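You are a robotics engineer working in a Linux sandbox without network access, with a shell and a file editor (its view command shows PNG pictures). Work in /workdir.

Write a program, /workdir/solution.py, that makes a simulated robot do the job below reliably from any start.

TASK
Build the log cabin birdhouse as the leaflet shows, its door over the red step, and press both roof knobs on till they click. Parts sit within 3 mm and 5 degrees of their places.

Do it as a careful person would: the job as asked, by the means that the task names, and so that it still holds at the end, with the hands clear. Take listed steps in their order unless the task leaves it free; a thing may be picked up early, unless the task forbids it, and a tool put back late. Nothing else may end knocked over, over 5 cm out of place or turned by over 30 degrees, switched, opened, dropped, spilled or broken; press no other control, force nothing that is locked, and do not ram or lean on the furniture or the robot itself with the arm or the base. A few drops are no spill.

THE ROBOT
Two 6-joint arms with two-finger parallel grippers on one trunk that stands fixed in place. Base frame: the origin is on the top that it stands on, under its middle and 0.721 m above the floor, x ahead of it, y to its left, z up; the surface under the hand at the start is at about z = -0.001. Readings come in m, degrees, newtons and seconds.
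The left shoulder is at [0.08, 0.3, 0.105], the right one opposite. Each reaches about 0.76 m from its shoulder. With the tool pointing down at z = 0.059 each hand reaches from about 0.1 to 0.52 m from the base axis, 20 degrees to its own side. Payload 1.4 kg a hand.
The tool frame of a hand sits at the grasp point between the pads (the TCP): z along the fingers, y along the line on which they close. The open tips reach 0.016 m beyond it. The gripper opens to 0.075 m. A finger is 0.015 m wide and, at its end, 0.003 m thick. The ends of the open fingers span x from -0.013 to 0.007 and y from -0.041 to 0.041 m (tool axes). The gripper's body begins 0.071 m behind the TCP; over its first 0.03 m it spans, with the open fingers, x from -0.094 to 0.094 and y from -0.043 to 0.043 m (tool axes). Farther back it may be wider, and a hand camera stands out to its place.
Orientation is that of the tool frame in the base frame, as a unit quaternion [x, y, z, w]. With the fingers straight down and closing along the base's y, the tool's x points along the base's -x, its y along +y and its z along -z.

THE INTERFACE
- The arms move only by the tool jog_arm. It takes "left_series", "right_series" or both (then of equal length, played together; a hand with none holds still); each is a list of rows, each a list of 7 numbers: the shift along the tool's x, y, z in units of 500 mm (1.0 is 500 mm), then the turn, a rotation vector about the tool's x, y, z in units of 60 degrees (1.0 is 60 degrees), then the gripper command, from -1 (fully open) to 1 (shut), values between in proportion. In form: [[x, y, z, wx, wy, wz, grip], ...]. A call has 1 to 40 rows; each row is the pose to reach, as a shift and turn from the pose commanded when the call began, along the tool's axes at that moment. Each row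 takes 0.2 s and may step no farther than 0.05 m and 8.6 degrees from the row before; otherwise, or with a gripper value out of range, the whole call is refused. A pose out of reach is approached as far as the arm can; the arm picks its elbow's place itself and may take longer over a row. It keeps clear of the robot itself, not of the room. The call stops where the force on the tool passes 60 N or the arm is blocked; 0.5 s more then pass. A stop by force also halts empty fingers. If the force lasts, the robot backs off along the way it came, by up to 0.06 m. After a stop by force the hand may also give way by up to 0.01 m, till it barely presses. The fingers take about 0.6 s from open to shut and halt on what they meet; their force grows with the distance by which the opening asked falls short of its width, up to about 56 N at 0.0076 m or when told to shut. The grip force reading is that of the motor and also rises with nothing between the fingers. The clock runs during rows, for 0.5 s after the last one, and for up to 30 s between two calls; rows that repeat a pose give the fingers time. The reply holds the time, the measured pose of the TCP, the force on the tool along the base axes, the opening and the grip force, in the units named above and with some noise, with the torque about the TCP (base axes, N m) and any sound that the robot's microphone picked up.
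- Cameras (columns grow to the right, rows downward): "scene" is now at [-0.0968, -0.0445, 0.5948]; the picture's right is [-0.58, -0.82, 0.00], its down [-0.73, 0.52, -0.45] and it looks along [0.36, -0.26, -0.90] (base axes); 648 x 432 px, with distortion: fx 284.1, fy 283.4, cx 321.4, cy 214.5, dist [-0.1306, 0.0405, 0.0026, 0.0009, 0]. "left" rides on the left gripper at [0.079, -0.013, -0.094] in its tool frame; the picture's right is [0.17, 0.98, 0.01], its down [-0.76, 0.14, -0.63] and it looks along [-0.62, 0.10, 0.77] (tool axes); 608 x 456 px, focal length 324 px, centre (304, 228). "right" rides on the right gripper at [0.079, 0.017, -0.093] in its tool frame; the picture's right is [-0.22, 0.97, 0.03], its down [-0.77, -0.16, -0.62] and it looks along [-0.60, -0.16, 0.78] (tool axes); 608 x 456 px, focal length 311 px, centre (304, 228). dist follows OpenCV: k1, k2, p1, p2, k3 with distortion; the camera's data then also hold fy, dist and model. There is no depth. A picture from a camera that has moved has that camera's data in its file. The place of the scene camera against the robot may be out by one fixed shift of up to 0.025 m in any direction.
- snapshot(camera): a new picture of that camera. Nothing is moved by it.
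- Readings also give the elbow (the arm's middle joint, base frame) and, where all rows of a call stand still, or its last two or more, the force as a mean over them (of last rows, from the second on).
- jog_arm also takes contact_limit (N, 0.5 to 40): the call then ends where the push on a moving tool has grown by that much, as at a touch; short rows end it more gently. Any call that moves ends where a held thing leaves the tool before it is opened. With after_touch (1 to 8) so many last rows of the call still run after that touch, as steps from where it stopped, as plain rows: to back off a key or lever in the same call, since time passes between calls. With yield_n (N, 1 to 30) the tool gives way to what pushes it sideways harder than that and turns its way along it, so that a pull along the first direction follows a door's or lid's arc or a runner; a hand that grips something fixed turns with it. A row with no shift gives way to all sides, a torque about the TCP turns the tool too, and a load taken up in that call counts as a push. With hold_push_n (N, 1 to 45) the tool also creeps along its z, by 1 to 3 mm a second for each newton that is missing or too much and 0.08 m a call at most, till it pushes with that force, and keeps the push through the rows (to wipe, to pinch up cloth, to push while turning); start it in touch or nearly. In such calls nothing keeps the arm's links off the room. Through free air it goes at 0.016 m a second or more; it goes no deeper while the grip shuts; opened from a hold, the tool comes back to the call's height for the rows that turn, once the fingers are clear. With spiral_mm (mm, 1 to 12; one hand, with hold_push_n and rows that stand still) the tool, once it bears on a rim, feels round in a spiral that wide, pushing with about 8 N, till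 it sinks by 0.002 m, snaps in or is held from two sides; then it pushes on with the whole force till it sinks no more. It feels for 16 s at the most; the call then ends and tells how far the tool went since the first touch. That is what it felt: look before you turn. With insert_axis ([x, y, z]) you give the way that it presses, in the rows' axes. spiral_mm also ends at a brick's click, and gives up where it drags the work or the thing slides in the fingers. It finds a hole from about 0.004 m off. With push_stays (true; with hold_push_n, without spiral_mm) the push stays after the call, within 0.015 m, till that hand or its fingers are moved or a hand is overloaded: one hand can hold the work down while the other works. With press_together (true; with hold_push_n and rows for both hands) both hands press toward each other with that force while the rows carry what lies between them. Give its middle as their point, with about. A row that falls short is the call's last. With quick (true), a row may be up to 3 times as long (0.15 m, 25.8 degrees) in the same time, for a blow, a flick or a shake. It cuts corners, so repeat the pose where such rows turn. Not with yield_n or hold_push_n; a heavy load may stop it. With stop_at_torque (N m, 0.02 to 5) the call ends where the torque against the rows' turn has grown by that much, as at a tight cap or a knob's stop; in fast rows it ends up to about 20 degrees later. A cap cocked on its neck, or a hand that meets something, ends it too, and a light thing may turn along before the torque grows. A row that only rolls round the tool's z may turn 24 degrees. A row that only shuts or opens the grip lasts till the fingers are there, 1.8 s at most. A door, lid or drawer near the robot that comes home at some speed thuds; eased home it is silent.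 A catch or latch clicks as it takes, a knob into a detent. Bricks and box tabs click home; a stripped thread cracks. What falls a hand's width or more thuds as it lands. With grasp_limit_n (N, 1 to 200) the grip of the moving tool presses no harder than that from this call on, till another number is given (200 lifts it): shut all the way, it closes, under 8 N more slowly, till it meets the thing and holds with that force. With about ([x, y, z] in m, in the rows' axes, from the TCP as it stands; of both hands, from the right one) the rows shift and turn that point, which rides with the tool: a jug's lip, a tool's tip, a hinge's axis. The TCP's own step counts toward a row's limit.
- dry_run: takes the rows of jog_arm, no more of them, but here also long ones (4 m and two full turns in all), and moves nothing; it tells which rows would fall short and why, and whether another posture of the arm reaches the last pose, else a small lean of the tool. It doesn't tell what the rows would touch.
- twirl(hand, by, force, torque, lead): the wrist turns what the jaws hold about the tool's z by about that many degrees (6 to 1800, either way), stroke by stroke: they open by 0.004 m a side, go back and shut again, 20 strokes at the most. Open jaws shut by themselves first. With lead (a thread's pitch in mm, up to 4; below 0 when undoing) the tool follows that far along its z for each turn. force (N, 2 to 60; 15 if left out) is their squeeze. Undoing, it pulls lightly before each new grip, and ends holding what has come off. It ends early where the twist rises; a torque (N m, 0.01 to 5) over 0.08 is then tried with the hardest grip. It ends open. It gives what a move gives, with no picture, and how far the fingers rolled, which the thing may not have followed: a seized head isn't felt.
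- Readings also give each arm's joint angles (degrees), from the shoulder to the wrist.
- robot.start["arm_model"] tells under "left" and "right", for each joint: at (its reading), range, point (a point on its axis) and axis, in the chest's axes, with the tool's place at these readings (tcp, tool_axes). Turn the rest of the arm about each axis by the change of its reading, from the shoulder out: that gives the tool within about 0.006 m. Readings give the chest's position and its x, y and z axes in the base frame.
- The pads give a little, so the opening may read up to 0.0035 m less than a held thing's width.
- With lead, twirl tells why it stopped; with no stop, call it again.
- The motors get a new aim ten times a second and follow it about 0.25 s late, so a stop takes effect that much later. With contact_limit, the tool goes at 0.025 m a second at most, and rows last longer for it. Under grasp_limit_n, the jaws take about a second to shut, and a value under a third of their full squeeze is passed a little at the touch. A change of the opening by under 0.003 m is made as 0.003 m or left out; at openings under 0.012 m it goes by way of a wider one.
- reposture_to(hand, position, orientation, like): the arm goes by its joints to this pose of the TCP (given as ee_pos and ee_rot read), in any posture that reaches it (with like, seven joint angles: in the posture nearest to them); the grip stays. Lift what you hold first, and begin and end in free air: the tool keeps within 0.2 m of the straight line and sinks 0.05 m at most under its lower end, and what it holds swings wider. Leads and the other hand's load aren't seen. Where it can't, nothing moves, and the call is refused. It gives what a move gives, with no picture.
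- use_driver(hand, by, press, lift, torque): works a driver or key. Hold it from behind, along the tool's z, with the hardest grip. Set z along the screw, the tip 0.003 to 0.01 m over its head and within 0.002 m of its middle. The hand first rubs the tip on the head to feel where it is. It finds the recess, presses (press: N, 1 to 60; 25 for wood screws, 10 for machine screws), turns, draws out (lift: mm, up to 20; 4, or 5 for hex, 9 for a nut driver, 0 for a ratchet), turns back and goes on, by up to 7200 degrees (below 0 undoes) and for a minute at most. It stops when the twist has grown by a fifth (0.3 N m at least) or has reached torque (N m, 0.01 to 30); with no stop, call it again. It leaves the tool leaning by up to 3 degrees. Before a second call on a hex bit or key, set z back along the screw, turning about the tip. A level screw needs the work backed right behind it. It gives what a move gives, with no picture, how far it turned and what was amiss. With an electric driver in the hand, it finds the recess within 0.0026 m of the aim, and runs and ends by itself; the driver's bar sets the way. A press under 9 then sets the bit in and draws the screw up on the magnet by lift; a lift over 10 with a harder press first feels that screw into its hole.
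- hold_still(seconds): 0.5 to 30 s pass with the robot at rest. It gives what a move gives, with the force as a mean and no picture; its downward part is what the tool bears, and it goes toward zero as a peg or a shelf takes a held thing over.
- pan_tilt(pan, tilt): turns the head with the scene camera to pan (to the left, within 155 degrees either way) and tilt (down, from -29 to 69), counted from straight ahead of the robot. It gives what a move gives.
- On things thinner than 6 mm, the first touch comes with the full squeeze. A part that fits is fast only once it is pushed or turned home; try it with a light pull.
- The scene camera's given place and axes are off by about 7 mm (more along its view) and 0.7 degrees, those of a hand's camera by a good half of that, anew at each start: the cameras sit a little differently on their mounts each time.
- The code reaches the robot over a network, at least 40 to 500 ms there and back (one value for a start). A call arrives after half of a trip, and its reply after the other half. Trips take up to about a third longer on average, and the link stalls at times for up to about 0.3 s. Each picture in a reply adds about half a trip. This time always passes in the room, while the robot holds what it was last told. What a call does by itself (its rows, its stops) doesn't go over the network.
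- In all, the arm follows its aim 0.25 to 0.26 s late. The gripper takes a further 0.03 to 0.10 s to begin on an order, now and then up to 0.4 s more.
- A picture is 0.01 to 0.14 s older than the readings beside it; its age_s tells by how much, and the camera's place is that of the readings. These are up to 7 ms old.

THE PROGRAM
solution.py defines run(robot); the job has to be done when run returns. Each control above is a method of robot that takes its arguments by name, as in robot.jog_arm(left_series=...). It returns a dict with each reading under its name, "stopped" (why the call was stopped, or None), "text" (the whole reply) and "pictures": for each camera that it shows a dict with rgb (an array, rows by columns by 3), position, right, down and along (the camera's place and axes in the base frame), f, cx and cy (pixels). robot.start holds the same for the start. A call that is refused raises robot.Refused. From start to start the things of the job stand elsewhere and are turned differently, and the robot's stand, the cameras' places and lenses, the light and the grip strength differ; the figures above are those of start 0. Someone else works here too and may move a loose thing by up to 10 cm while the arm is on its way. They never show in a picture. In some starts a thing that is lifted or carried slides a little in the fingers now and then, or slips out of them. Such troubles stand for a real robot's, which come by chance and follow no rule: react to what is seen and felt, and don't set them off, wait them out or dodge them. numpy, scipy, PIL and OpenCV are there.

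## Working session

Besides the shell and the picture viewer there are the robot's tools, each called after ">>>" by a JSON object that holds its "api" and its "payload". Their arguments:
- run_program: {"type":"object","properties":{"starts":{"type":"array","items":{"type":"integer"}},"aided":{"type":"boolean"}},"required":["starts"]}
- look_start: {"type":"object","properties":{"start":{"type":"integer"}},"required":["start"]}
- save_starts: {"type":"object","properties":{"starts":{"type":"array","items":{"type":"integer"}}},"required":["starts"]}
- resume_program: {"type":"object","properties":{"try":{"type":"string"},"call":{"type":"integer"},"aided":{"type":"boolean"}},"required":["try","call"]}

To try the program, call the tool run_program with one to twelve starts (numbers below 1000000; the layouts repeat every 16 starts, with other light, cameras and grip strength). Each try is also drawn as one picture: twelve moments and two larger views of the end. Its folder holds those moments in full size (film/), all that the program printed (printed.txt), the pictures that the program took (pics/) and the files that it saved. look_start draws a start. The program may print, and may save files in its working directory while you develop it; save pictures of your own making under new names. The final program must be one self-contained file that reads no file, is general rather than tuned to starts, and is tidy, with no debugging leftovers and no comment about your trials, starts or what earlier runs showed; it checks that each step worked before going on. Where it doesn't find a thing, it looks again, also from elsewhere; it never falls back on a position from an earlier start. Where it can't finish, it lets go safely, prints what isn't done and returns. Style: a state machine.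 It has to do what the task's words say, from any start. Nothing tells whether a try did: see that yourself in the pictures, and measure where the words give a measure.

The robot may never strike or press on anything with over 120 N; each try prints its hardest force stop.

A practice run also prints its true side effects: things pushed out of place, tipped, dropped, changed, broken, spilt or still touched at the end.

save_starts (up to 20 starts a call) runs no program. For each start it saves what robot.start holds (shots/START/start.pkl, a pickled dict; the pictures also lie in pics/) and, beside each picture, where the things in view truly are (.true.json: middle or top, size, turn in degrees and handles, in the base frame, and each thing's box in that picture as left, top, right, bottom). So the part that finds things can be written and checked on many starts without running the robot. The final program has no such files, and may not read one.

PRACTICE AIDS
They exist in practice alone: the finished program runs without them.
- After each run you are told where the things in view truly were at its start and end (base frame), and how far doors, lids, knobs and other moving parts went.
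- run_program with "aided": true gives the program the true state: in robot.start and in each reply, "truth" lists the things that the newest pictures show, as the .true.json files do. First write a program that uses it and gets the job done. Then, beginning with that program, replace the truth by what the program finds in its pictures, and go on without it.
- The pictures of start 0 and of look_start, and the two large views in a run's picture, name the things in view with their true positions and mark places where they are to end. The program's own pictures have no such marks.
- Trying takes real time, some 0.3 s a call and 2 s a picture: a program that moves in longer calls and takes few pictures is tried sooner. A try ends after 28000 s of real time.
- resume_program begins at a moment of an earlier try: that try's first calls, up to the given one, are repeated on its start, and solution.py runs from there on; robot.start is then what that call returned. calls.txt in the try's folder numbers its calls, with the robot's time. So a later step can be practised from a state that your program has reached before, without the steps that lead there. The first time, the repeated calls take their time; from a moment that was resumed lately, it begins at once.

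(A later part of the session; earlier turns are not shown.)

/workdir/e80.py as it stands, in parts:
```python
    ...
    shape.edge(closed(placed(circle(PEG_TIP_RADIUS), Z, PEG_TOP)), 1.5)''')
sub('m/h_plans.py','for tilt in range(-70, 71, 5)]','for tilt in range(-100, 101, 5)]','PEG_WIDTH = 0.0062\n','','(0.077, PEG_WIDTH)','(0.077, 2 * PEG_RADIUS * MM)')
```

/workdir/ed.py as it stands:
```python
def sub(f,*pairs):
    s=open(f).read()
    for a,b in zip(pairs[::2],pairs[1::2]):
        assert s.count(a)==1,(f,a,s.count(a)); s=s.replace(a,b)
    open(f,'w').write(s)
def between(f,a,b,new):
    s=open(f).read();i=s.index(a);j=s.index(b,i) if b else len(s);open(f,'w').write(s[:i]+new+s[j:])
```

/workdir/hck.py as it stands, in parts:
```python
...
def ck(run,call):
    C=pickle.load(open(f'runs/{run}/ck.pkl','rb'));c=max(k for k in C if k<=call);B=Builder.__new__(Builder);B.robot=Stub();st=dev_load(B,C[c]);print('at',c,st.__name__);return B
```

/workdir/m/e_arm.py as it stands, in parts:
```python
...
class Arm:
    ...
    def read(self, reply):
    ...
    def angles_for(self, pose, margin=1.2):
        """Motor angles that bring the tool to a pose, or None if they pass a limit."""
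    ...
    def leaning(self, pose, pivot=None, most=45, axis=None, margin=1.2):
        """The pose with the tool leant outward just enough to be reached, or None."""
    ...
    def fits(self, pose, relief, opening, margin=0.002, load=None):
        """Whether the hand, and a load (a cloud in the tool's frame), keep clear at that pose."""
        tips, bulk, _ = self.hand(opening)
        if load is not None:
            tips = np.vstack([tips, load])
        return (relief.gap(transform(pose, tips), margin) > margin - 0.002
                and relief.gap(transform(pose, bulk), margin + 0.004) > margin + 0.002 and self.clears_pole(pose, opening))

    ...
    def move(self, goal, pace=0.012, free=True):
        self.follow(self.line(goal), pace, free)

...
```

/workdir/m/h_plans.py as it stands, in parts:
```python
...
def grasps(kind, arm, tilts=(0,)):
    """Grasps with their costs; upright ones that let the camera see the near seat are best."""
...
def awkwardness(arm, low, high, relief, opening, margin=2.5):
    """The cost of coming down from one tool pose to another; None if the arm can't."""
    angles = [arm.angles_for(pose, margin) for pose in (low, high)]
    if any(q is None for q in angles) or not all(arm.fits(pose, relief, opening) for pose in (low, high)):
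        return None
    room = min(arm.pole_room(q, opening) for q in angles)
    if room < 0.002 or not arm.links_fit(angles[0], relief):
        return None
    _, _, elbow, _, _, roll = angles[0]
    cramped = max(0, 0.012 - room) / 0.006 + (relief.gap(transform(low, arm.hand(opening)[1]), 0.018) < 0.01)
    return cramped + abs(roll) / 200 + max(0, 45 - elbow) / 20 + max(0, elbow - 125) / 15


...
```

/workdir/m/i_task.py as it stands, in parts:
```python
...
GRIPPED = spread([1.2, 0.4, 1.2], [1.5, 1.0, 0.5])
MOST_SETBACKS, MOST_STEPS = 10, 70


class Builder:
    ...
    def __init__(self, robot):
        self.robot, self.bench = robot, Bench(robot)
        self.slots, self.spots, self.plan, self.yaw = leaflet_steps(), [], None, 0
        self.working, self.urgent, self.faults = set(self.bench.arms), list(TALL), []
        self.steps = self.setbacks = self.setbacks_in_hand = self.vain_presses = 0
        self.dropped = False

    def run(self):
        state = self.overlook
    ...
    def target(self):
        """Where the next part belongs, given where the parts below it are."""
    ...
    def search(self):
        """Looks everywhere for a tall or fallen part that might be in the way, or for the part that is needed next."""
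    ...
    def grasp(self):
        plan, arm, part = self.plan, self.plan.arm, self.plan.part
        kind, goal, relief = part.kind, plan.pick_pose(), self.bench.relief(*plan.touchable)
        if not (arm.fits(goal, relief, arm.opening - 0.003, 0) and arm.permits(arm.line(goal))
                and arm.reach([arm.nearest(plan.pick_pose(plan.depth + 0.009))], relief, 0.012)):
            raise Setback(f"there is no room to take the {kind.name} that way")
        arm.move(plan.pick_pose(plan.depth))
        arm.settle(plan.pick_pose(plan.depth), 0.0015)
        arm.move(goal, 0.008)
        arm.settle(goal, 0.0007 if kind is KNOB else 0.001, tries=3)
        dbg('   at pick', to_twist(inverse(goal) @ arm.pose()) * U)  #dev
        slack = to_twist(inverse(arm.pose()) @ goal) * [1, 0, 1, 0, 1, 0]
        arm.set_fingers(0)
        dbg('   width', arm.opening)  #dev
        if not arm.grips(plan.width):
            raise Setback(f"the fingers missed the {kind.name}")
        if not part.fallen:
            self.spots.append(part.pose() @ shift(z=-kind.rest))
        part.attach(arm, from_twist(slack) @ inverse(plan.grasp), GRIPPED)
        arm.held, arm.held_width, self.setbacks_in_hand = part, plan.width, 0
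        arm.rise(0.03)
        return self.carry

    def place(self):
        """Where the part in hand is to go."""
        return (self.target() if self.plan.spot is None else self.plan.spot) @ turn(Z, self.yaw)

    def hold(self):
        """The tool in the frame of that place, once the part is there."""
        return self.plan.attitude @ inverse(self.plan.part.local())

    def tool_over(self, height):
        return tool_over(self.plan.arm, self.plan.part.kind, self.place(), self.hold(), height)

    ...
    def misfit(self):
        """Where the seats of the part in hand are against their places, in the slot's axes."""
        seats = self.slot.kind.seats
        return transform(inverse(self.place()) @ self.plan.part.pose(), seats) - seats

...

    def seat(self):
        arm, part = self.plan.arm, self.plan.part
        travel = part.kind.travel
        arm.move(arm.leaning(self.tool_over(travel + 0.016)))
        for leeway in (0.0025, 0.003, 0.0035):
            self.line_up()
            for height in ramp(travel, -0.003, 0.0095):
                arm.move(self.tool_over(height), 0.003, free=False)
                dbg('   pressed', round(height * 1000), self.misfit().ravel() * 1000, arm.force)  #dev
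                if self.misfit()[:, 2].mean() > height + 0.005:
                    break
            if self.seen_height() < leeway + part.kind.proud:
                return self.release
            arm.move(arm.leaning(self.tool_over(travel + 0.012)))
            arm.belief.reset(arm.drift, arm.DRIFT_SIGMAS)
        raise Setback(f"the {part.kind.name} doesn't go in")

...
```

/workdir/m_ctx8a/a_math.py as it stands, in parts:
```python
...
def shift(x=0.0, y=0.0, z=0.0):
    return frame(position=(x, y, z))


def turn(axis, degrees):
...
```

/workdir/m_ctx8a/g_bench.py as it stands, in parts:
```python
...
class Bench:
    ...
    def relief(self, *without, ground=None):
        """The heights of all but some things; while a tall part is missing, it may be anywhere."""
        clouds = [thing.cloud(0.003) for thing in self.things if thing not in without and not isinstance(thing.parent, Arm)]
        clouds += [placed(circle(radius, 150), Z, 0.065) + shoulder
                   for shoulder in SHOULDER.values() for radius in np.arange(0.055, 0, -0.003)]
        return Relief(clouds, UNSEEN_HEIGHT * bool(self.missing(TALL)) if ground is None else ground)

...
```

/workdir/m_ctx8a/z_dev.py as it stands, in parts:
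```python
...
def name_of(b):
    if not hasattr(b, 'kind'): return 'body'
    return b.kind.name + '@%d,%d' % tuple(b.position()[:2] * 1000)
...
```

```bash
cd /workdir && python - <<'EOF'
from ed import *
sub('m/i_task.py','''MOST_SETBACKS, MOST_STEPS = 10, 70
''','''MOST_NUDGE = np.array([1.3, 0.7, 0]) * MM
MOST_SETBACKS, MOST_STEPS = 10, 70
''',
'''        self.dropped = False

    def run''','''        self.dropped, self.nudge = False, np.zeros(3)

    def run''',
'''        arm.held, arm.held_width, self.setbacks_in_hand = part, plan.width, 0
''','''        arm.held, arm.held_width = part, plan.width
        self.setbacks_in_hand, self.nudge = 0, np.zeros(3)
''',
'''self.plan.part.kind, self.place(), self.hold(), height)''','''self.plan.part.kind, self.place() @ shift(*self.nudge), self.hold(), height)''',
'''    def seat(self):
''','''    def seat(self):
        """Lowers the part into its seat; if it catches on one side, the next try aims a little toward the other."""
''',
'''            arm.move(arm.leaning(self.tool_over(travel + 0.012)))
            arm.belief''','''            self.nudge = np.clip(self.nudge / 2 - self.misfit().mean(0), -MOST_NUDGE, MOST_NUDGE)
            arm.move(arm.leaning(self.tool_over(travel + 0.012)))
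            arm.belief''')
sub('m/h_plans.py','''    return cramped + abs(roll) / 200 + max(0, 45 - elbow) / 20 + max(0, elbow - 125) / 15''','''    return cramped + abs(roll) / 200 + (max(0, 46 - elbow) / 9) ** 2 + max(0, elbow - 125) / 15''')
EOF
cat > t63.py <<'EOF'
import glob,re,numpy as np,collections
np.set_printoptions(precision=1,suppress=True,linewidth=200)
import sys
n=collections.Counter()
for d in sorted(sum([glob.glob(f'runs/{r}_start*') for r in sys.argv[1:]],[])):
    L=open(d+'/dbg.txt').read().splitlines();seq=[];name=None
    for l in L:
        if l.startswith('== seat'): name=' '.join(l.split(' t=')[0].split()[2:])
        if 'SEEN' in l:
            s=np.array(l.split('[')[1].strip(']').split(),float).reshape(-1,3);seq.append(s)
        if l.startswith('== release'):
            k=re.sub(r' \d','',name);n[k,len(seq)]+=1
            if len(seq)>1 and 'gable' not in name: print(d[-11:],name,' | '.join('%s z%s'%(s.mean(0)[:2],s[:,2]) for s in seq))
            seq=[]
print(sorted(n.items()))
EOF
python t63.py 020
```

```text
020_start76 long log 4 [-0.6 -0.6] z[4.6 2. ] | [-0.1  0.7] z[5.1 1.7] | [-0.3  0.2] z[0.7 0.8]
020_start78 long log 4 [-0.2  1.1] z[4.3 0.6] | [-0.1  0.4] z[0.3 0.1]
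020_start78 short log 5 [-0.1  1.6] z[4.7 4.4] | [-0.5  0.3] z[0.6 0.3]
020_start79 long log 2 [0.2 3. ] z[4.5 4.8] | [0.6 2.5] z[4.6 4.7] | [0.1 0. ] z[0.3 0.5]
020_start79 long log 4 [0.1 1.2] z[4.5 3.6] | [1.1 0.2] z[-0.6  0. ]
020_start81 short log 4 [-0.3 -1. ] z[4.7 4.1] | [ 0.7 -0.5] z[0.9 1.2]
020_start84 short log 2 [-0.9 -1.9] z[4.6 4.4] | [-0.5 -0.6] z[-0.  -0.1]
020_start85 short log 2 [ 0.6 -0.6] z[5.5 5.2] | [1.1 0.6] z[0.8 1.7]
020_start85 short log 5 [ 1.  -0.6] z[5.1 5.5] | [-0.1 -0.3] z[4.4 5.9] | [ 1.6 -0.6] z[1.7 2.5]
020_start87 long log 2 [-1.6  0.3] z[5.1 5.4] | [0.2 0.1] z[0.3 0.5]
[(('door gable', 1), 11), (('door gable', 7), 1), (('knob', 1), 24), (('long log', 1), 67), (('long log', 2), 3), (('long log', 3), 2), (('plain gable', 1), 9), (('plain gable', 2), 2), (('plain gable', 4), 1), (('roof', 1), 12), (('short log', 1), 67), (('short log', 2), 4), (('short log', 3), 1)]
```

```bash
cd /workdir && python - <<'EOF'
from ed import *
sub('m/i_task.py','np.array([1.3, 0.7, 0]) * MM','np.array([1.1, 0.55, 0]) * MM','self.nudge / 2 - self.misfit().mean(0)','0.5 * self.nudge - 0.75 * self.misfit().mean(0)')
EOF
rm -rf m_ctx8b; cp -r m m_ctx8b; python build.py CAP=5000 'DROPSLOTS=[1,6,11,12,13,13,14,14,15,16]'
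```

```text
2590 lines 128 kB
```

>>> {"api": "run_program", "payload": {"starts": [88,89,90,91,92,93,94,95,96,97,98,99], "aided": true}}

```text
start 88: the program ran to its end; ended at 1129 s after 754 calls; force stops 0; side effects: none; picture: runs/022_start88/film.png
truly, at the start (base frame, m): birdhouse floor middle [0.259, -0.23, 0.007], turned 97.0 degrees; long log middle [0.423, -0.656, 0.009], turned -156.0 degrees; long log middle [0.404, -0.616, 0.009], turned 24.0 degrees; short log middle [0.332, -0.032, 0.009], turned 0.0 degrees; short log middle [0.3, 0.004, 0.009], turned 180.0 degrees; long log middle [0.39, -0.57, 0.009], turned 14.0 degrees; long log middle [0.38, -0.527, 0.009], turned 12.0 degrees; short log middle [0.323, 0.059, 0.009], turned 1.0 degrees; short log middle [0.313, 0.098, 0.009], turned 7.0 degrees; long log middle [0.369, -0.469, 0.009], turned -166.0 degrees; long log middle [0.347, -0.426, 0.009], turned 6.0 degrees; short log middle [0.291, 0.147, 0.009], turned 5.0 degrees; short log middle [0.284, 0.185, 0.009], turned 4.0 degrees; door gable middle [0.123, -0.003, 0.048], turned -82.0 degrees; plain gable middle [0.2, -0.004, 0.048], turned -79.0 degrees; birdhouse roof middle [0.118, -0.613, 0.036], turned 151.0 degrees
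truly, at the end (base frame, m): birdhouse floor middle [0.259, -0.23, 0.007], turned 97.0 degrees; long log middle [0.198, -0.237, 0.059], turned 97.0 degrees; short log middle [0.25, -0.289, 0.029], turned 7.0 degrees; short log middle [0.25, -0.289, 0.069], turned -173.0 degrees; long log middle [0.198, -0.236, 0.039], turned 97.0 degrees; short log middle [0.249, -0.288, 0.049], turned 7.0 degrees; short log middle [0.237, -0.173, 0.029], turned 7.0 degrees; long log middle [0.199, -0.237, 0.02], turned -83.0 degrees; short log middle [0.236, -0.173, 0.049], turned -173.0 degrees; short log middle [0.236, -0.174, 0.069], turned -173.0 degrees; plain gable middle [0.198, -0.236, 0.117], turned -83.0 degrees; birdhouse roof middle [0.243, -0.231, 0.114], turned -83.0 degrees; roof knob middle [0.288, -0.226, 0.164], turned -15.0 degrees; roof knob middle [0.198, -0.236, 0.164], turned 168.0 degrees; roof tray middle [0.301, -0.565, 0.0], turned 106.0 degrees
drop door gable 17
carry: DEV drop
carry: there is no clear way
carry: there is no clear way
carry: there is no clear way
The birdhouse is built and both knobs have clicked.
final 17 worst short log 3 [1.7, 1.0, -0.5] 
placed 17 pictures 139 real 1966 cpu 313 sim 1127.3

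start 89: the program ran to its end; ended at 1163 s after 714 calls; force stops 0; side effects: none; picture: runs/022_start89/film.png
truly, at the start (base frame, m): birdhouse floor middle [0.282, -0.273, 0.011], turned -91.0 degrees; long log middle [0.278, -0.715, 0.014], turned 2.0 degrees; long log middle [0.288, -0.653, 0.014], turned -14.0 degrees; short log middle [0.378, -0.117, 0.014], turned -3.0 degrees; short log middle [0.37, -0.074, 0.014], turned 3.0 degrees; long log middle [0.295, -0.614, 0.014], turned -10.0 degrees; long log middle [0.301, -0.575, 0.014], turned -5.0 degrees; short log middle [0.39, -0.028, 0.014], turned -3.0 degrees; short log middle [0.367, 0.03, 0.014], turned -14.0 degrees; long log middle [0.304, -0.526, 0.014], turned -4.0 degrees; long log middle [0.286, -0.466, 0.014], turned -6.0 degrees; short log middle [0.377, 0.073, 0.014], turned -11.0 degrees; short log middle [0.379, 0.132, 0.014], turned -10.0 degrees; door gable middle [0.181, -0.028, 0.052], turned -87.0 degrees; plain gable middle [0.259, -0.048, 0.052], turned 99.0 degrees; birdhouse roof middle [0.071, -0.589, 0.04], turned -18.0 degrees
truly, at the end (base frame, m): birdhouse floor middle [0.282, -0.273, 0.011], turned -91.0 degrees; long log middle [0.252, -0.272, 0.063], turned 88.0 degrees; short log middle [0.299, -0.216, 0.034], turned -1.0 degrees; short log middle [0.299, -0.216, 0.073], turned -1.0 degrees; long log middle [0.252, -0.273, 0.044], turned 88.0 degrees; short log middle [0.296, -0.332, 0.034], turned -1.0 degrees; short log middle [0.299, -0.216, 0.053], turned -2.0 degrees; long log middle [0.253, -0.273, 0.024], turned 89.0 degrees; short log middle [0.295, -0.332, 0.053], turned 178.0 degrees; short log middle [0.295, -0.332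, 0.073], turned 179.0 degrees; door gable middle [0.253, -0.273, 0.121], turned -92.0 degrees; birdhouse roof middle [0.297, -0.275, 0.119], turned 88.0 degrees; roof knob middle [0.253, -0.273, 0.168], turned -83.0 degrees; roof knob middle [0.342, -0.276, 0.168], turned -168.0 degrees; roof tray middle [0.206, -0.595, 0.004], turned 86.0 degrees
drop plain gable 12
carry: DEV drop
The birdhouse is built and both knobs have clicked.
final 17 worst plain gable [2.0, -1.0, -0.5] 
placed 17 pictures 129 real 1993 cpu 417 sim 1161.9

start 90: the program ran to its end; ended at 951 s after 639 calls; force stops 0; side effects: none; picture: runs/022_start90/film.png
truly, at the start (base frame, m): birdhouse floor middle [0.257, -0.248, 0.011], turned -13.0 degrees; long log middle [0.311, -0.688, 0.014], turned -175.0 degrees; long log middle [0.314, -0.63, 0.014], turned 8.0 degrees; short log middle [0.376, -0.071, 0.014], turned -4.0 degrees; short log middle [0.374, -0.024, 0.014], turned 6.0 degrees; long log middle [0.319, -0.589, 0.014], turned 5.0 degrees; long log middle [0.299, -0.541, 0.014], turned -5.0 degrees; short log middle [0.38, 0.025, 0.014], turned -169.0 degrees; short log middle [0.378, 0.083, 0.014], turned -2.0 degrees; long log middle [0.296, -0.501, 0.014], turned -3.0 degrees; long log middle [0.314, -0.452, 0.014], turned -172.0 degrees; short log middle [0.367, 0.123, 0.014], turned 2.0 degrees; short log middle [0.355, 0.177, 0.014], turned 1.0 degrees; door gable middle [0.158, 0.021, 0.052], turned 90.0 degrees; plain gable middle [0.227, 0.018, 0.052], turned 78.0 degrees; birdhouse roof middle [0.075, -0.571, 0.041], turned 28.0 degrees
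truly, at the end (base frame, m): birdhouse floor middle [0.257, -0.248, 0.011], turned -13.0 degrees; short log middle [0.203, -0.22, 0.054], turned 77.0 degrees; short log middle [0.317, -0.247, 0.034], turned 77.0 degrees; long log middle [0.27, -0.19, 0.044], turned -13.0 degrees; long log middle [0.25, -0.277, 0.044], turned -13.0 degrees; short log middle [0.204, -0.22, 0.034], turned -103.0 degrees; short log middle [0.316, -0.247, 0.054], turned -103.0 degrees; long log middle [0.25, -0.277, 0.024], turned -13.0 degrees; long log middle [0.27, -0.189, 0.024], turned 167.0 degrees; short log middle [0.203, -0.22, 0.074], turned -102.0 degrees; short log middle [0.316, -0.245, 0.074], turned -102.0 degrees; plain gable middle [0.269, -0.188, 0.121], turned -13.0 degrees; birdhouse roof middle [0.26, -0.233, 0.119], turned 168.0 degrees; roof knob middle [0.25, -0.277, 0.169], turned 61.0 degrees; roof knob middle [0.269, -0.188, 0.169], turned 29.0 degrees; roof tray middle [0.225, -0.572, 0.005], turned 94.0 degrees
drop roof 14
carry: DEV drop
The birdhouse is built and both knobs have clicked.
final 17 worst short log 4 [-0.7, -1.8, 0.5] 
placed 17 pictures 116 real 1445 cpu 122 sim 949.4

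start 91: the program ran to its end; ended at 1307 s after 824 calls; force stops 0; side effects: none; picture: runs/022_start91/film.png
truly, at the start (base frame, m): birdhouse floor middle [0.376, -0.276, 0.011], turned 93.0 degrees; long log middle [0.414, -0.703, 0.014], turned 1.0 degrees; long log middle [0.4, -0.653, 0.014], turned -2.0 degrees; short log middle [0.436, -0.074, 0.014], turned -9.0 degrees; short log middle [0.407, -0.018, 0.014], turned 8.0 degrees; long log middle [0.397, -0.607, 0.014], turned 2.0 degrees; long log middle [0.409, -0.557, 0.014], turned 1.0 degrees; short log middle [0.434, 0.024, 0.014], turned 3.0 degrees; short log middle [0.419, 0.07, 0.014], turned 6.0 degrees; long log middle [0.413, -0.517, 0.014], turned -4.0 degrees; long log middle [0.394, -0.457, 0.014], turned 10.0 degrees; short log middle [0.426, 0.111, 0.014], turned 9.0 degrees; short log middle [0.437, 0.166, 0.014], turned -5.0 degrees; door gable middle [0.243, -0.015, 0.052], turned -98.0 degrees; plain gable middle [0.286, -0.016, 0.052], turned 81.0 degrees; birdhouse roof middle [0.188, -0.612, 0.041], turned 176.0 degrees
truly, at the end (base frame, m): birdhouse floor middle [0.376, -0.276, 0.011], turned 93.0 degrees; long log middle [0.316, -0.279, 0.064], turned 92.0 degrees; long log middle [0.406, -0.274, 0.064], turned 92.0 degrees; short log middle [0.363, -0.335, 0.034], turned 3.0 degrees; short log middle [0.364, -0.334, 0.054], turned 3.0 degrees; long log middle [0.316, -0.278, 0.044], turned 93.0 degrees; long log middle [0.406, -0.275, 0.044], turned 93.0 degrees; short log middle [0.358, -0.219, 0.034], turned 3.0 degrees; short log middle [0.359, -0.218, 0.054], turned 3.0 degrees; long log middle [0.405, -0.275, 0.024], turned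 93.0 degrees; long log middle [0.315, -0.279, 0.024], turned 93.0 degrees; short log middle [0.363, -0.335, 0.074], turned 3.0 degrees; short log middle [0.358, -0.218, 0.074], turned 3.0 degrees; door gable middle [0.392, -0.456, 0.052], turned -170.0 degrees; plain gable middle [0.286, -0.016, 0.052], turned 81.0 degrees; birdhouse roof middle [0.188, -0.612, 0.041], turned 176.0 degrees
drop short log 6 7
carry: DEV drop
Not done: door gable, plain gable, roof, knob 1, knob 2, pressing the knobs home
final 12 worst short log 4 [0.8, -2.1, 0.5] 
placed 12 pictures 141 real 1942 cpu 319 sim 1304.8

start 92: the program ran to its end; ended at 1432 s after 804 calls; force stops 0; side effects: none; picture: runs/022_start92/film.png
truly, at the start (base frame, m): birdhouse floor middle [0.322, -0.202, 0.01], turned 171.0 degrees; long log middle [0.393, -0.623, 0.013], turned -4.0 degrees; long log middle [0.398, -0.583, 0.013], turned -7.0 degrees; short log middle [0.417, -0.058, 0.013], turned -13.0 degrees; short log middle [0.413, -0.004, 0.013], turned 5.0 degrees; long log middle [0.384, -0.531, 0.013], turned -15.0 degrees; long log middle [0.397, -0.491, 0.013], turned -19.0 degrees; short log middle [0.418, 0.045, 0.013], turned -1.0 degrees; short log middle [0.423, 0.103, 0.013], turned -7.0 degrees; long log middle [0.404, -0.434, 0.013], turned 179.0 degrees; long log middle [0.406, -0.379, 0.013], turned -2.0 degrees; short log middle [0.427, 0.142, 0.013], turned -6.0 degrees; short log middle [0.427, 0.18, 0.013], turned -2.0 degrees; door gable middle [0.289, 0.032, 0.051], turned -96.0 degrees; plain gable middle [0.219, 0.051, 0.051], turned -102.0 degrees; birdhouse roof middle [0.12, -0.498, 0.04], turned -150.0 degrees
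truly, at the end (base frame, m): birdhouse floor middle [0.322, -0.202, 0.01], turned 171.0 degrees; short log middle [0.263, -0.209, 0.033], turned 81.0 degrees; long log middle [0.313, -0.262, 0.043], turned -9.0 degrees; long log middle [0.327, -0.173, 0.023], turned -9.0 degrees; long log middle [0.326, -0.173, 0.043], turned 172.0 degrees; long log middle [0.313, -0.263, 0.023], turned -9.0 degrees; short log middle [0.263, -0.209, 0.073], turned -98.0 degrees; short log middle [0.378, -0.226, 0.073], turned 81.0 degrees; birdhouse roof middle [0.32, -0.217, 0.118], turned 171.0 degrees; roof knob middle [0.313, -0.262, 0.168], turned -151.0 degrees; roof knob middle [0.327, -0.173, 0.168], turned 179.0 degrees; roof tray middle [0.308, -0.496, 0.004], turned 87.0 degrees
drop door gable 9
carry: DEV drop
seat: a pose is out of reach
carry: the gable can't be set down as it is held
grasp: the gable has left the fingers
The birdhouse is built and both knobs have clicked.
final 17 worst short log 5 [-1.1, -1.1, 0.5] 
placed 17 pictures 134 real 2121 cpu 183 sim 1429.2

start 93: the program ran to its end; ended at 1211 s after 767 calls; force stops 0; side effects: none; picture: runs/022_start93/film.png
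truly, at the start (base frame, m): birdhouse floor middle [0.398, -0.323, 0.009], turned -12.0 degrees; long log middle [0.271, -0.775, 0.012], turned -13.0 degrees; long log middle [0.275, -0.738, 0.012], turned -13.0 degrees; short log middle [0.483, -0.179, 0.012], turned -2.0 degrees; short log middle [0.482, -0.125, 0.012], turned -8.0 degrees; long log middle [0.303, -0.689, 0.012], turned 158.0 degrees; long log middle [0.314, -0.643, 0.012], turned 160.0 degrees; short log middle [0.47, -0.083, 0.012], turned -9.0 degrees; short log middle [0.5, -0.036, 0.012], turned -4.0 degrees; long log middle [0.324, -0.602, 0.012], turned -25.0 degrees; long log middle [0.332, -0.551, 0.012], turned -33.0 degrees; short log middle [0.502, 0.028, 0.012], turned 159.0 degrees; short log middle [0.522, 0.075, 0.012], turned -11.0 degrees; door gable middle [0.361, -0.069, 0.05], turned -105.0 degrees; plain gable middle [0.286, -0.072, 0.05], turned -98.0 degrees; birdhouse roof middle [0.055, -0.628, 0.039], turned -25.0 degrees
truly, at the end (base frame, m): birdhouse floor middle [0.398, -0.323, 0.009], turned -12.0 degrees; short log middle [0.346, -0.295, 0.032], turned 78.0 degrees; short log middle [0.459, -0.319, 0.032], turned 79.0 degrees; long log middle [0.411, -0.263, 0.042], turned 168.0 degrees; long log middle [0.393, -0.351, 0.042], turned 168.0 degrees; short log middle [0.459, -0.321, 0.072], turned 78.0 degrees; long log middle [0.412, -0.263, 0.022], turned -12.0 degrees; long log middle [0.393, -0.351, 0.022], turned -12.0 degrees; short log middle [0.459, -0.32, 0.052], turned -102.0 degrees; door gable middle [0.392, -0.352, 0.12], turned 168.0 degrees; birdhouse roof middle [0.401, -0.308, 0.117], turned -12.0 degrees; roof knob middle [0.411, -0.264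, 0.167], turned -172.0 degrees; roof knob middle [0.392, -0.352, 0.167], turned 42.0 degrees; roof tray middle [0.217, -0.632, 0.003], turned 74.0 degrees
drop short log 6 9
carry: DEV drop
grasp: the arm fell short
seat: the short log doesn't go in
carry: the short log can't be set down as it is held
Not done: setting long log 4 true
final 17 worst short log 6 [1.3, -1.4, 0.5] 
placed 17 pictures 131 real 1844 cpu 187 sim 1208.6

start 94: the program ran to its end; ended at 1206 s after 850 calls; force stops 0; side effects: none; picture: runs/022_start94/film.png
truly, at the start (base frame, m): birdhouse floor middle [0.329, -0.191, 0.004], turned 115.0 degrees; long log middle [0.542, -0.583, 0.007], turned 19.0 degrees; long log middle [0.521, -0.537, 0.007], turned 18.0 degrees; short log middle [0.407, 0.005, 0.007], turned 18.0 degrees; short log middle [0.391, 0.036, 0.007], turned 18.0 degrees; long log middle [0.506, -0.491, 0.007], turned -153.0 degrees; long log middle [0.49, -0.444, 0.007], turned 17.0 degrees; short log middle [0.37, 0.094, 0.007], turned 19.0 degrees; short log middle [0.363, 0.131, 0.007], turned 14.0 degrees; long log middle [0.479, -0.407, 0.007], turned 15.0 degrees; long log middle [0.449, -0.359, 0.007], turned 23.0 degrees; short log middle [0.322, 0.175, 0.007], turned 19.0 degrees; short log middle [0.337, 0.216, 0.007], turned 16.0 degrees; door gable middle [0.194, 0.013, 0.045], turned 102.0 degrees; plain gable middle [0.261, 0.038, 0.045], turned -75.0 degrees; birdhouse roof middle [0.324, -0.51, 0.036], turned -67.0 degrees
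truly, at the end (base frame, m): birdhouse floor middle [0.329, -0.191, 0.004], turned 115.0 degrees; long log middle [0.274, -0.217, 0.056], turned -65.0 degrees; short log middle [0.34, -0.251, 0.027], turned 25.0 degrees; long log middle [0.274, -0.218, 0.037], turned 115.0 degrees; short log middle [0.339, -0.251, 0.046], turned 25.0 degrees; long log middle [0.274, -0.217, 0.017], turned -65.0 degrees; short log middle [0.339, -0.25, 0.066], turned 25.0 degrees; short log middle [0.29, -0.145, 0.066], turned 25.0 degrees; plain gable middle [0.274, -0.216, 0.114], turned 115.0 degrees; birdhouse roof middle [0.315, -0.197, 0.112], turned -65.0 degrees; roof knob middle [0.355, -0.178, 0.161], turned 146.0 degrees; roof knob middle [-0.026, 0.127, 0.001], turned 11.0 degrees; gable tray middle [0.285, 0.093, -0.003], turned 108.0 degrees
drop door gable 14
carry: DEV drop
carry: there is no clear way
carry: there is no clear way
carry: there is no clear way
carry: there is no clear way
carry: there is no clear way
carry: there is no clear way
carry: there is no clear way
carry: there is no clear way
carry: there is no clear way
carry: there is no clear way
carry: there is no clear way
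finish: an arm can't get out of the way
Not done: knob 2, pressing the knobs home
final 16 worst long log 3 [-1.0, 0.8, 0.5] 
placed 16 pictures 134 real 1820 cpu 172 sim 1203.2

start 95: the program ran to its end; ended at 986 s after 711 calls; force stops 0; side effects: none; picture: runs/022_start95/film.png
truly, at the start (base frame, m): birdhouse floor middle [0.272, -0.334, 0.004], turned 74.0 degrees; long log middle [0.214, -0.766, 0.007], turned -14.0 degrees; long log middle [0.229, -0.723, 0.007], turned 163.0 degrees; short log middle [0.361, -0.154, 0.007], turned -11.0 degrees; short log middle [0.363, -0.116, 0.007], turned -14.0 degrees; long log middle [0.233, -0.665, 0.007], turned -6.0 degrees; long log middle [0.257, -0.616, 0.007], turned 178.0 degrees; short log middle [0.368, -0.077, 0.007], turned -11.0 degrees; short log middle [0.391, -0.017, 0.007], turned -13.0 degrees; long log middle [0.254, -0.573, 0.007], turned -2.0 degrees; long log middle [0.263, -0.511, 0.007], turned -13.0 degrees; short log middle [0.397, 0.026, 0.007], turned -14.0 degrees; short log middle [0.409, 0.074, 0.007], turned 169.0 degrees; door gable middle [0.254, -0.05, 0.045], turned -99.0 degrees; plain gable middle [0.178, -0.048, 0.045], turned -101.0 degrees; birdhouse roof middle [0.001, -0.536, 0.034], turned 150.0 degrees
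truly, at the end (base frame, m): birdhouse floor middle [0.271, -0.334, 0.004], turned 74.0 degrees; long log middle [0.213, -0.317, 0.057], turned -106.0 degrees; long log middle [0.213, -0.317, 0.017], turned -106.0 degrees; short log middle [0.24, -0.386, 0.027], turned -16.0 degrees; short log middle [0.24, -0.385, 0.047], turned -17.0 degrees; long log middle [0.213, -0.317, 0.037], turned -107.0 degrees; short log middle [0.239, -0.385, 0.067], turned -16.0 degrees; short log middle [0.273, -0.274, 0.027], turned -16.0 degrees; short log middle [0.273, -0.274, 0.047], turned -17.0 degrees; short log middle [0.273, -0.274, 0.067], turned -16.0 degrees; plain gable middle [0.213, -0.317, 0.115], turned -106.0 degrees; birdhouse roof middle [0.256, -0.33, 0.112], turned -106.0 degrees; roof knob middle [0.299, -0.343, 0.162], turned 97.0 degrees; roof knob middle [0.213, -0.317, 0.162], turned -74.0 degrees; roof tray middle [0.162, -0.619, -0.002], turned 77.0 degrees
drop short log 3 19
seat: DEV drop
carry: the roof can't be set down as it is held
carry: the roof can't be set down as it is held
Not done: setting short log 2 true, setting long log 3 true, setting long log 4 true, setting short log 3 true, setting short log 4 true, setting long log 5 true
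final 17 worst long log 3 [-0.7, -1.4, 0.5] 
placed 17 pictures 125 real 1658 cpu 220 sim 984.4

start 96: the program ran to its end; ended at 1153 s after 723 calls; force stops 0; side effects: none; picture: runs/022_start96/film.png
truly, at the start (base frame, m): birdhouse floor middle [0.267, -0.264, 0.012], turned 87.0 degrees; long log middle [0.204, -0.695, 0.014], turned 171.0 degrees; long log middle [0.213, -0.651, 0.014], turned -2.0 degrees; short log middle [0.364, -0.127, 0.014], turned -9.0 degrees; short log middle [0.377, -0.072, 0.014], turned -2.0 degrees; long log middle [0.222, -0.61, 0.014], turned -6.0 degrees; long log middle [0.216, -0.547, 0.014], turned -9.0 degrees; short log middle [0.377, -0.031, 0.014], turned -7.0 degrees; short log middle [0.381, 0.031, 0.014], turned -9.0 degrees; long log middle [0.235, -0.505, 0.014], turned 176.0 degrees; long log middle [0.217, -0.459, 0.014], turned -11.0 degrees; short log middle [0.399, 0.067, 0.014], turned 167.0 degrees; short log middle [0.396, 0.114, 0.014], turned -7.0 degrees; door gable middle [0.261, -0.028, 0.053], turned -98.0 degrees; plain gable middle [0.185, -0.024, 0.053], turned -102.0 degrees; birdhouse roof middle [0.036, -0.574, 0.044], turned -99.0 degrees
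truly, at the end (base frame, m): birdhouse floor middle [0.267, -0.264, 0.012], turned 87.0 degrees; long log middle [0.206, -0.26, 0.044], turned -94.0 degrees; long log middle [0.295, -0.266, 0.064], turned 87.0 degrees; short log middle [0.254, -0.205, 0.034], turned -3.0 degrees; short log middle [0.247, -0.321, 0.034], turned -3.0 degrees; long log middle [0.296, -0.265, 0.044], turned 87.0 degrees; long log middle [0.206, -0.26, 0.025], turned 86.0 degrees; short log middle [0.247, -0.321, 0.054], turned -3.0 degrees; short log middle [0.254, -0.205, 0.054], turned -3.0 degrees; long log middle [0.296, -0.265, 0.025], turned -94.0 degrees; long log middle [0.205, -0.261, 0.064], turned 86.0 degrees; short log middle [0.247, -0.321, 0.074], turned -4.0 degrees; short log middle [0.255, -0.206, 0.074], turned 176.0 degrees; door gable middle [0.296, -0.267, 0.122], turned -94.0 degrees; plain gable middle [0.207, -0.26, 0.122], turned -94.0 degrees; birdhouse roof middle [0.25, -0.263, 0.12], turned -94.0 degrees
drop door gable 8
carry: DEV drop
The birdhouse is built and both knobs have clicked.
final 15 worst door gable [-1.5, -0.1, -0.5] 
placed 17 pictures 130 real 1790 cpu 194 sim 1150.8

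start 97: the program ran to its end; ended at 1022 s after 689 calls; force stops 0; side effects: none; picture: runs/022_start97/film.png
truly, at the start (base frame, m): birdhouse floor middle [0.19, -0.484, 0.004], turned 130.0 degrees; long log middle [-0.084, -0.809, 0.006], turned -44.0 degrees; long log middle [-0.061, -0.776, 0.006], turned -46.0 degrees; short log middle [0.327, -0.346, 0.006], turned -35.0 degrees; short log middle [0.361, -0.309, 0.006], turned -47.0 degrees; long log middle [-0.037, -0.736, 0.006], turned -39.0 degrees; long log middle [-0.014, -0.678, 0.006], turned -32.0 degrees; short log middle [0.385, -0.244, 0.006], turned -48.0 degrees; short log middle [0.425, -0.225, 0.006], turned -43.0 degrees; long log middle [0.027, -0.659, 0.006], turned 146.0 degrees; long log middle [0.054, -0.613, 0.006], turned -32.0 degrees; short log middle [0.448, -0.19, 0.006], turned -48.0 degrees; short log middle [0.484, -0.141, 0.006], turned -38.0 degrees; door gable middle [0.262, -0.192, 0.045], turned -148.0 degrees; plain gable middle [0.215, -0.157, 0.045], turned -134.0 degrees; birdhouse roof middle [-0.2, -0.599, 0.036], turned 157.0 degrees
truly, at the end (base frame, m): birdhouse floor middle [0.19, -0.484, 0.004], turned 130.0 degrees; long log middle [0.143, -0.523, 0.036], turned 130.0 degrees; short log middle [0.139, -0.45, 0.026], turned -140.0 degrees; long log middle [0.143, -0.524, 0.017], turned -50.0 degrees; long log middle [0.143, -0.523, 0.056], turned 131.0 degrees; birdhouse roof middle [0.178, -0.494, 0.112], turned 130.0 degrees; roof knob middle [0.211, -0.465, 0.161], turned 17.0 degrees; roof knob middle [0.143, -0.524, 0.161], turned 179.0 degrees; gable tray middle [0.347, -0.187, -0.003], turned 49.0 degrees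; roof tray middle [-0.091, -0.662, -0.003], turned 53.0 degrees
drop door gable 9
carry: DEV drop
The birdhouse is built and both knobs have clicked.
final 15 worst plain gable [0.2, 1.5, -0.5] 
placed 17 pictures 124 real 1613 cpu 179 sim 1019.9

start 98: the program ran to its end; ended at 1258 s after 911 calls; force stops 0; side effects: none; picture: runs/022_start98/film.png
truly, at the start (base frame, m): birdhouse floor middle [0.359, -0.253, 0.01], turned 97.0 degrees; long log middle [0.328, -0.7, 0.013], turned -173.0 degrees; long log middle [0.312, -0.652, 0.013], turned -2.0 degrees; short log middle [0.396, -0.081, 0.013], turned -14.0 degrees; short log middle [0.397, -0.04, 0.013], turned -9.0 degrees; long log middle [0.315, -0.605, 0.013], turned 5.0 degrees; long log middle [0.33, -0.554, 0.013], turned -1.0 degrees; short log middle [0.41, 0.005, 0.013], turned -14.0 degrees; short log middle [0.393, 0.054, 0.013], turned -8.0 degrees; long log middle [0.312, -0.508, 0.013], turned 176.0 degrees; long log middle [0.323, -0.452, 0.013], turned -10.0 degrees; short log middle [0.414, 0.105, 0.013], turned 5.0 degrees; short log middle [0.425, 0.143, 0.013], turned 1.0 degrees; door gable middle [0.267, -0.013, 0.051], turned -93.0 degrees; plain gable middle [0.204, -0.003, 0.051], turned -86.0 degrees; birdhouse roof middle [0.057, -0.623, 0.039], turned 172.0 degrees
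truly, at the end (base frame, m): birdhouse floor middle [0.359, -0.253, 0.01], turned 97.0 degrees; long log middle [0.299, -0.26, 0.043], turned 97.0 degrees; short log middle [0.35, -0.312, 0.033], turned 7.0 degrees; short log middle [0.336, -0.197, 0.033], turned 7.0 degrees; long log middle [0.299, -0.259, 0.062], turned 96.0 degrees; short log middle [0.35, -0.312, 0.053], turned 6.0 degrees; short log middle [0.337, -0.197, 0.053], turned 6.0 degrees; long log middle [0.299, -0.26, 0.023], turned -83.0 degrees; short log middle [0.35, -0.312, 0.072], turned 6.0 degrees; short log middle [0.337, -0.196, 0.072], turned 6.0 degrees; plain gable middle [0.299, -0.258, 0.12], turned -84.0 degrees; birdhouse roof middle [0.343, -0.253, 0.118], turned -85.0 degrees; roof knob middle [0.299, -0.258, 0.167], turned -119.0 degrees; roof knob middle [0.389, -0.249, 0.167], turned 150.0 degrees; roof tray middle [0.238, -0.576, 0.003], turned 89.0 degrees; birdhouse leaflet middle [-0.15, -0.28, 0.13], turned 70.0 degrees
drop door gable 18
carry: DEV drop
check: the roof isn't seated
check: the roof isn't seated
Not done: setting short log 5 true, setting door gable true
final 17 worst plain gable [2.3, -0.8, -0.5] 
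placed 17 pictures 153 real 2005 cpu 213 sim 1256.2

start 99: the program ran to its end; ended at 1020 s after 745 calls; force stops 0; side effects: none; picture: runs/022_start99/film.png
truly, at the start (base frame, m): birdhouse floor middle [0.334, -0.283, 0.012], turned 83.0 degrees; long log middle [0.355, -0.756, 0.015], turned -8.0 degrees; long log middle [0.359, -0.704, 0.015], turned -3.0 degrees; short log middle [0.433, -0.134, 0.015], turned -7.0 degrees; short log middle [0.437, -0.072, 0.015], turned -3.0 degrees; long log middle [0.373, -0.638, 0.015], turned -13.0 degrees; long log middle [0.373, -0.602, 0.015], turned 168.0 degrees; short log middle [0.448, -0.021, 0.015], turned 3.0 degrees; short log middle [0.444, 0.021, 0.015], turned -1.0 degrees; long log middle [0.375, -0.511, 0.015], turned -11.0 degrees; short log middle [0.428, 0.07, 0.015], turned 8.0 degrees; short log middle [0.426, 0.133, 0.015], turned -1.0 degrees; door gable middle [0.322, -0.062, 0.053], turned -107.0 degrees; plain gable middle [0.242, -0.059, 0.053], turned -89.0 degrees; birdhouse roof middle [0.173, -0.679, 0.042], turned 81.0 degrees; roof knob middle [0.295, 0.116, 0.015], turned -5.0 degrees
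truly, at the end (base frame, m): birdhouse floor middle [0.335, -0.283, 0.012], turned 83.0 degrees; long log middle [0.275, -0.275, 0.065], turned 82.0 degrees; short log middle [0.312, -0.338, 0.035], turned -7.0 degrees; short log middle [0.327, -0.223, 0.035], turned -8.0 degrees; long log middle [0.275, -0.275, 0.045], turned 82.0 degrees; short log middle [0.311, -0.338, 0.055], turned -8.0 degrees; short log middle [0.327, -0.223, 0.055], turned -8.0 degrees; long log middle [0.274, -0.275, 0.025], turned 83.0 degrees; short log middle [0.312, -0.339, 0.075], turned -7.0 degrees; short log middle [0.327, -0.224, 0.075], turned -8.0 degrees; plain gable middle [0.275, -0.275, 0.122], turned -97.0 degrees; birdhouse roof middle [0.318, -0.281, 0.12], turned 82.0 degrees; roof knob middle [0.275, -0.275, 0.17], turned -60.0 degrees; roof knob middle [0.364, -0.287, 0.17], turned 161.0 degrees; roof tray middle [0.287, -0.609, 0.006], turned 79.0 degrees; birdhouse leaflet middle [-0.14, -0.302, 0.132], turned 85.0 degrees
drop short log 3 6
carry: DEV drop
grasp: the arm fell short
The birdhouse is built and both knobs have clicked.
final 17 worst short log 3 [0.5, 1.1, 0.5] 
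placed 17 pictures 124 real 1639 cpu 173 sim 1018.1
```

```bash
cd /workdir && grep "^== \|   plan\|door mark\|SETBACK\|forget\|FOUND" runs/022_start91/dbg.txt | awk '/choose door gable/{f=1} f' | grep -v "door mark" | head -24 | cut -c1-150; echo ######; grep "^== \|   plan\|SETBACK\|forget\|FOUND\|SAID.*meet" runs/022_start94/dbg.txt | awk '/choose knob 2/{f=1} f' | head -16 | cut -c1-220;  echo ######; grep "^== \|   plan\|SETBACK\|forget\|FOUND\|SAID.*meet" runs/022_start88/dbg.txt | grep -B6 -A3 "no clear way" | cut -c1-170 | head -40
```

```text
== choose door gable t=851 call 567
   plan right gable@244,-5 1.81 180 [23.4  0.  56.1] 4 Rescue tool 4 att 0 [ 412.8 -440.5    5.6]
== approach door gable t=851 call 567
== grasp door gable t=858 call 571
== carry door gable t=867 call 578
== set_down door gable t=874 call 581
== find_fallen door gable t=883 call 586
   forget gable@412,-440
   FOUND gable@410,-440 0.67 z 5.2 lean 0
== choose door gable t=887 call 590
== find_door door gable t=887 call 590
== choose door gable t=909 call 596
   plan right gable@410,-441 0.85 180 [23.4  0.  56.1] 4 Rescue tool 4 att 0 [ 412.8 -440.5    5.6]
== approach door gable t=909 call 596
== grasp door gable t=915 call 600
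== carry door gable t=925 call 608
== set_down door gable t=926 call 611
== find_fallen door gable t=935 call 615
   forget gable@412,-440
   FOUND gable@411,-442 0.64 z 4.8 lean 0
== choose door gable t=939 call 619
== find_door door gable t=939 call 619
== choose door gable t=960 call 625
   plan right gable@411,-441 0.85 180 [23.4  0.  56.1] 4 Rescue tool 3 att 0 [ 412.8 -440.5    5.6]
```

```bash
cd /workdir && cat hck.py; cat > t64.py <<'EOF'
exec(open('hck.py').read())
B=ck('022_start91',567);b=B.bench;a=b.right;rel=b.relief()
print([name_of(t) for t in b.things if t.parent is WORLD]); print(a.belief[a.model][:6])
T=B.target();print(T[:3,3]*1000)
for cost,g in grasps(GABLE,a)[:11]:
  for yaw in (0,180):
    low,high=(tool_over(a,GABLE,T@turn(Z,yaw),g,z,2.5) for z in (0,.013))
    print(round(cost,1),yaw,a.angles_for(low,-8),a.angles_for(high,-8),a.fits(low,rel,.03))
EOF
python t64.py;  grep "^== \|   plan\|SETBACK\|forget\|FOUND\|SAID.*meet" runs/022_start94/dbg.txt | awk '/choose knob 2/{f=1} f' | head -12 | cut -c1-220;  echo; grep "^== \|   plan\|SETBACK\|forget\|FOUND\|SAID.*meet" runs/022_start88/dbg.txt | grep -B6 -A3 "no clear way" | cut -c1-170 | head -40
```

```text
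# load a checkpoint offline: B=ck(run,call)
__name__='x';exec(open('dv.py').read());exec(open('m/z_dev.py').read())
class Stub:
    Refused=KeyError
    def dry_run(s,**k): return {'text':''}
def ck(run,call):
    C=pickle.load(open(f'runs/{run}/ck.pkl','rb'));c=max(k for k in C if k<=call);B=Builder.__new__(Builder);B.robot=Stub();st=dev_load(B,C[c]);print('at',c,st.__name__);return B
at 567 choose
['leaflet@-66,-218', 'floor@371,-262', 'roof@210,-605', 'gable@244,-5', 'gable@287,-3', 'knob@272,165', 'knob@130,114']
[ 1.3 -0.1 -0.6 -3.  -3.3 -1.4]
[ 417.1 -258.2   75.5]
1.0 0 [ 0.3 19.8 80.5 83.2 92.9 88.4] [ 0.3 20.1 77.1 86.2 92.9 88.3] True
1.0 180 [  9.8  20.3  79.6  83.3  93.  -82.1] [  9.8  20.6  76.3  86.4  93.  -82.2] True
1.4 0 [-1.4 20.  80.8 82.9 89.4 86.7] [-1.4 20.3 77.5 86.  89.4 86.7] True
1.4 180 [ 11.5  20.8  79.7  83.3  96.4 -80.5] [ 11.5  21.   76.3  86.4  96.4 -80.5] True
1.4 0 [ 2.  19.7 80.  83.7 96.4 90.1] [ 2.  20.  76.6 86.7 96.4 90. ] True
1.4 180 [  8.1  20.1  79.4  83.5  89.4 -83.8] [  8.1  20.4  76.   86.6  89.4 -83.8] True
1.7 0 [-3.  20.4 81.1 82.8 85.9 85. ] [-3.  20.6 77.9 85.8 85.9 85. ] True
1.7 180 [ 13.1  21.3  79.7  83.5  99.9 -78.8] [ 13.1  21.5  76.4  86.5  99.9 -78.8] True
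1.7 0 [ 3.7 19.7 79.5 84.3 99.9 91.8] [ 3.7 20.1 76.  87.3 99.9 91.8] True
1.7 180 [  6.4  19.9  79.2  83.8  85.9 -85.5] [  6.4  20.3  75.8  86.9  85.9 -85.5] True
2.4 0 [-6.1 21.4 81.7 82.8 79.1 81.6] [-6.1 21.6 78.5 85.8 79.1 81.6] True
2.4 180 [ 16.2  22.7  79.6  84.  106.7 -75.5] [ 16.2  22.9  76.5  87.  106.7 -75.5] True
2.4 0 [  7.2  20.2  78.3  85.8 106.9  95.4] [  7.2  20.6  74.8  88.9 106.9  95.4] True
2.4 180 [  2.9  20.   78.7  84.8  78.9 -89. ] [  2.9  20.4  75.2  87.9  78.9 -89.1] True
2.1 0 [-9.  23.  82.1 83.2 72.3 78.1] [-9.  23.  79.1 86.1 72.4 78.1] True
2.1 180 [ 19.   24.6  79.5  84.9 113.3 -72. ] [ 19.   24.7  76.5  87.9 113.3 -72. ] True
3.1 0 [ 10.7  21.3  77.1  87.7 113.8  99.2] [ 10.7  21.7  73.6  90.9 113.8  99.2] True
3.1 180 [ -0.5  20.6  78.1  86.2  71.9 -92.8] [ -0.5  21.   74.6  89.3  71.9 -92.8] True
2.8 0 [-11.6  25.   82.4  84.   65.8  74.5] [-11.6  24.9  79.6  86.9  65.8  74.5] True
2.8 180 [ 21.5  26.9  79.3  86.3 119.6 -68.3] [ 21.5  26.9  76.5  89.2 119.6 -68.3] True
3.8 0 [ 14.   22.8  75.8  90.3 120.5 103.4] [ 14.   23.2  72.3  93.4 120.5 103.4] True
3.8 180 [ -3.9  21.8  77.4  88.1  65.1 -96.9] [ -3.9  22.1  74.   91.2  65.1 -96.9] True
== choose knob 2 t=1007 call 693
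== press knob 2 t=1007 call 693
== choose knob 2 t=1037 call 711
   plan right knob@-28,122 1.06 210 [ 3.1  0.  19.8] 7 Plan tool 7 att 0 False
== approach knob 2 t=1037 call 711
== grasp knob 2 t=1043 call 715
== carry knob 2 t=1054 call 724
!! SETBACK there is no clear way
== recover knob 2 t=1054 call 724
== carry knob 2 t=1056 call 725
!! SETBACK there is no clear way
== recover knob 2 t=1056 call 725

== choose knob 2 t=984 call 644
   plan right knob@-78,-77 5.22 345 [-2.5  0.  19.9] 28 Plan tool 28 att 0 [121.8  -7.8   6. ]
== approach knob 2 t=984 call 644
   SAID right hand would fall short: row 9, 10, 11, 12, 13, 14, 15 (row 9: the arm would meet the robot's body; short by 0.011 m and 6.0 degrees; another posture of the a
== grasp knob 2 t=993 call 649
== carry knob 2 t=1004 call 659
!! SETBACK there is no clear way
== recover knob 2 t=1004 call 659
== carry knob 2 t=1009 call 660
!! SETBACK there is no clear way
== recover knob 2 t=1009 call 660
== put_back knob 2 t=1014 call 661
== carry knob 2 t=1014 call 661
== set_down knob 2 t=1016 call 664
== choose knob 2 t=1023 call 669
   plan right knob@-77,-77 4.9 15 [-1.4  0.  20.1] 21 Plan tool 21 att 0 [121.8  -7.8   6. ]
== approach knob 2 t=1023 call 669
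== grasp knob 2 t=1027 call 673
== carry knob 2 t=1035 call 680
!! SETBACK there is no clear way
== recover knob 2 t=1035 call 680
== carry knob 2 t=1040 call 681
== set_down knob 2 t=1050 call 684
```

```bash
cd /workdir && cat > t65.py <<'EOF'
import glob,re,numpy as np
R={}
for d in sorted(glob.glob('runs/0[12]*_start*/dbg.txt')):
    m=re.search(r'^right model (\[.*?\])',open(d).read(),re.M)
    if m: R[int(d.split('start')[1].split('/')[0])]=eval(m.group(1))
A=np.array(list(R.values()));print(len(A),A.mean(0).round(2),A.std(0).round(2));print(sorted((v[3],k) for k,v in R.items()))
EOF
python t65.py; grep "^== \|   plan\|SETBACK\|forget\|FOUND" runs/022_start95/dbg.txt | grep -B5 -A9 "roof can't" | cut -c1-150 | head -24
```

```text
63 [ 0.02  0.   -0.22  0.63  0.35 -1.14  0.06  0.13  0.3 ] [0.81 0.28 0.44 2.21 1.51 2.32 0.02 0.08 0.12]
[(-3.21, 11), (-3.11, 75), (-3.03, 91), (-2.8, 59), (-1.8, 71), (-1.76, 55), (-1.75, 87), (-1.52, 7), (-1.51, 64), (-1.46, 12), (-1.42, 0), (-1.3, 44), (-1.26, 80), (-1.25, 76), (-1.13, 96), (-1.06, 92), (-0.9, 4), (-0.83, 68), (-0.77, 84), (-0.76, 52), (-0.13, 62), (-0.11, 78), (-0.05, 94), (-0.02, 6), (0.08, 72), (0.11, 40), (0.13, 54), (0.15, 88), (0.17, 70), (0.24, 56), (0.25, 86), (0.36, 50), (0.41, 82), (0.43, 66), (0.44, 98), (0.55, 73), (0.67, 9), (0.78, 57), (0.78, 89), (0.82, 3), (0.93, 99), (0.97, 35), (1.08, 67), (1.09, 83), (1.48, 65), (1.55, 81), (1.6, 49), (1.63, 97), (1.66, 85), (1.67, 37), (1.78, 69), (1.87, 33), (2.74, 58), (3.03, 90), (3.06, 10), (3.36, 74), (4.11, 61), (4.11, 77), (4.36, 93), (4.42, 45), (6.41, 63), (6.42, 79), (6.77, 95)]
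== choose roof t=789 call 547
   plan right roof@-28,-537 0.44 0 [30.5  0.   3.6] 4 Plan tool 4 att 0 False
== approach roof t=789 call 547
== grasp roof t=798 call 551
== carry roof t=806 call 558
!! SETBACK the roof can't be set down as it is held
== recover roof t=806 call 558
== carry roof t=807 call 559
!! SETBACK the roof can't be set down as it is held
== recover roof t=807 call 559
== put_back roof t=809 call 560
== carry roof t=809 call 560
== set_down roof t=811 call 563
== choose roof t=818 call 568
   plan right roof@-27,-538 0.77 0 [16.5  0.   3.6] 4 Plan tool 4 att 0 False
== approach roof t=818 call 568
== grasp roof t=821 call 572
== carry roof t=828 call 579
```

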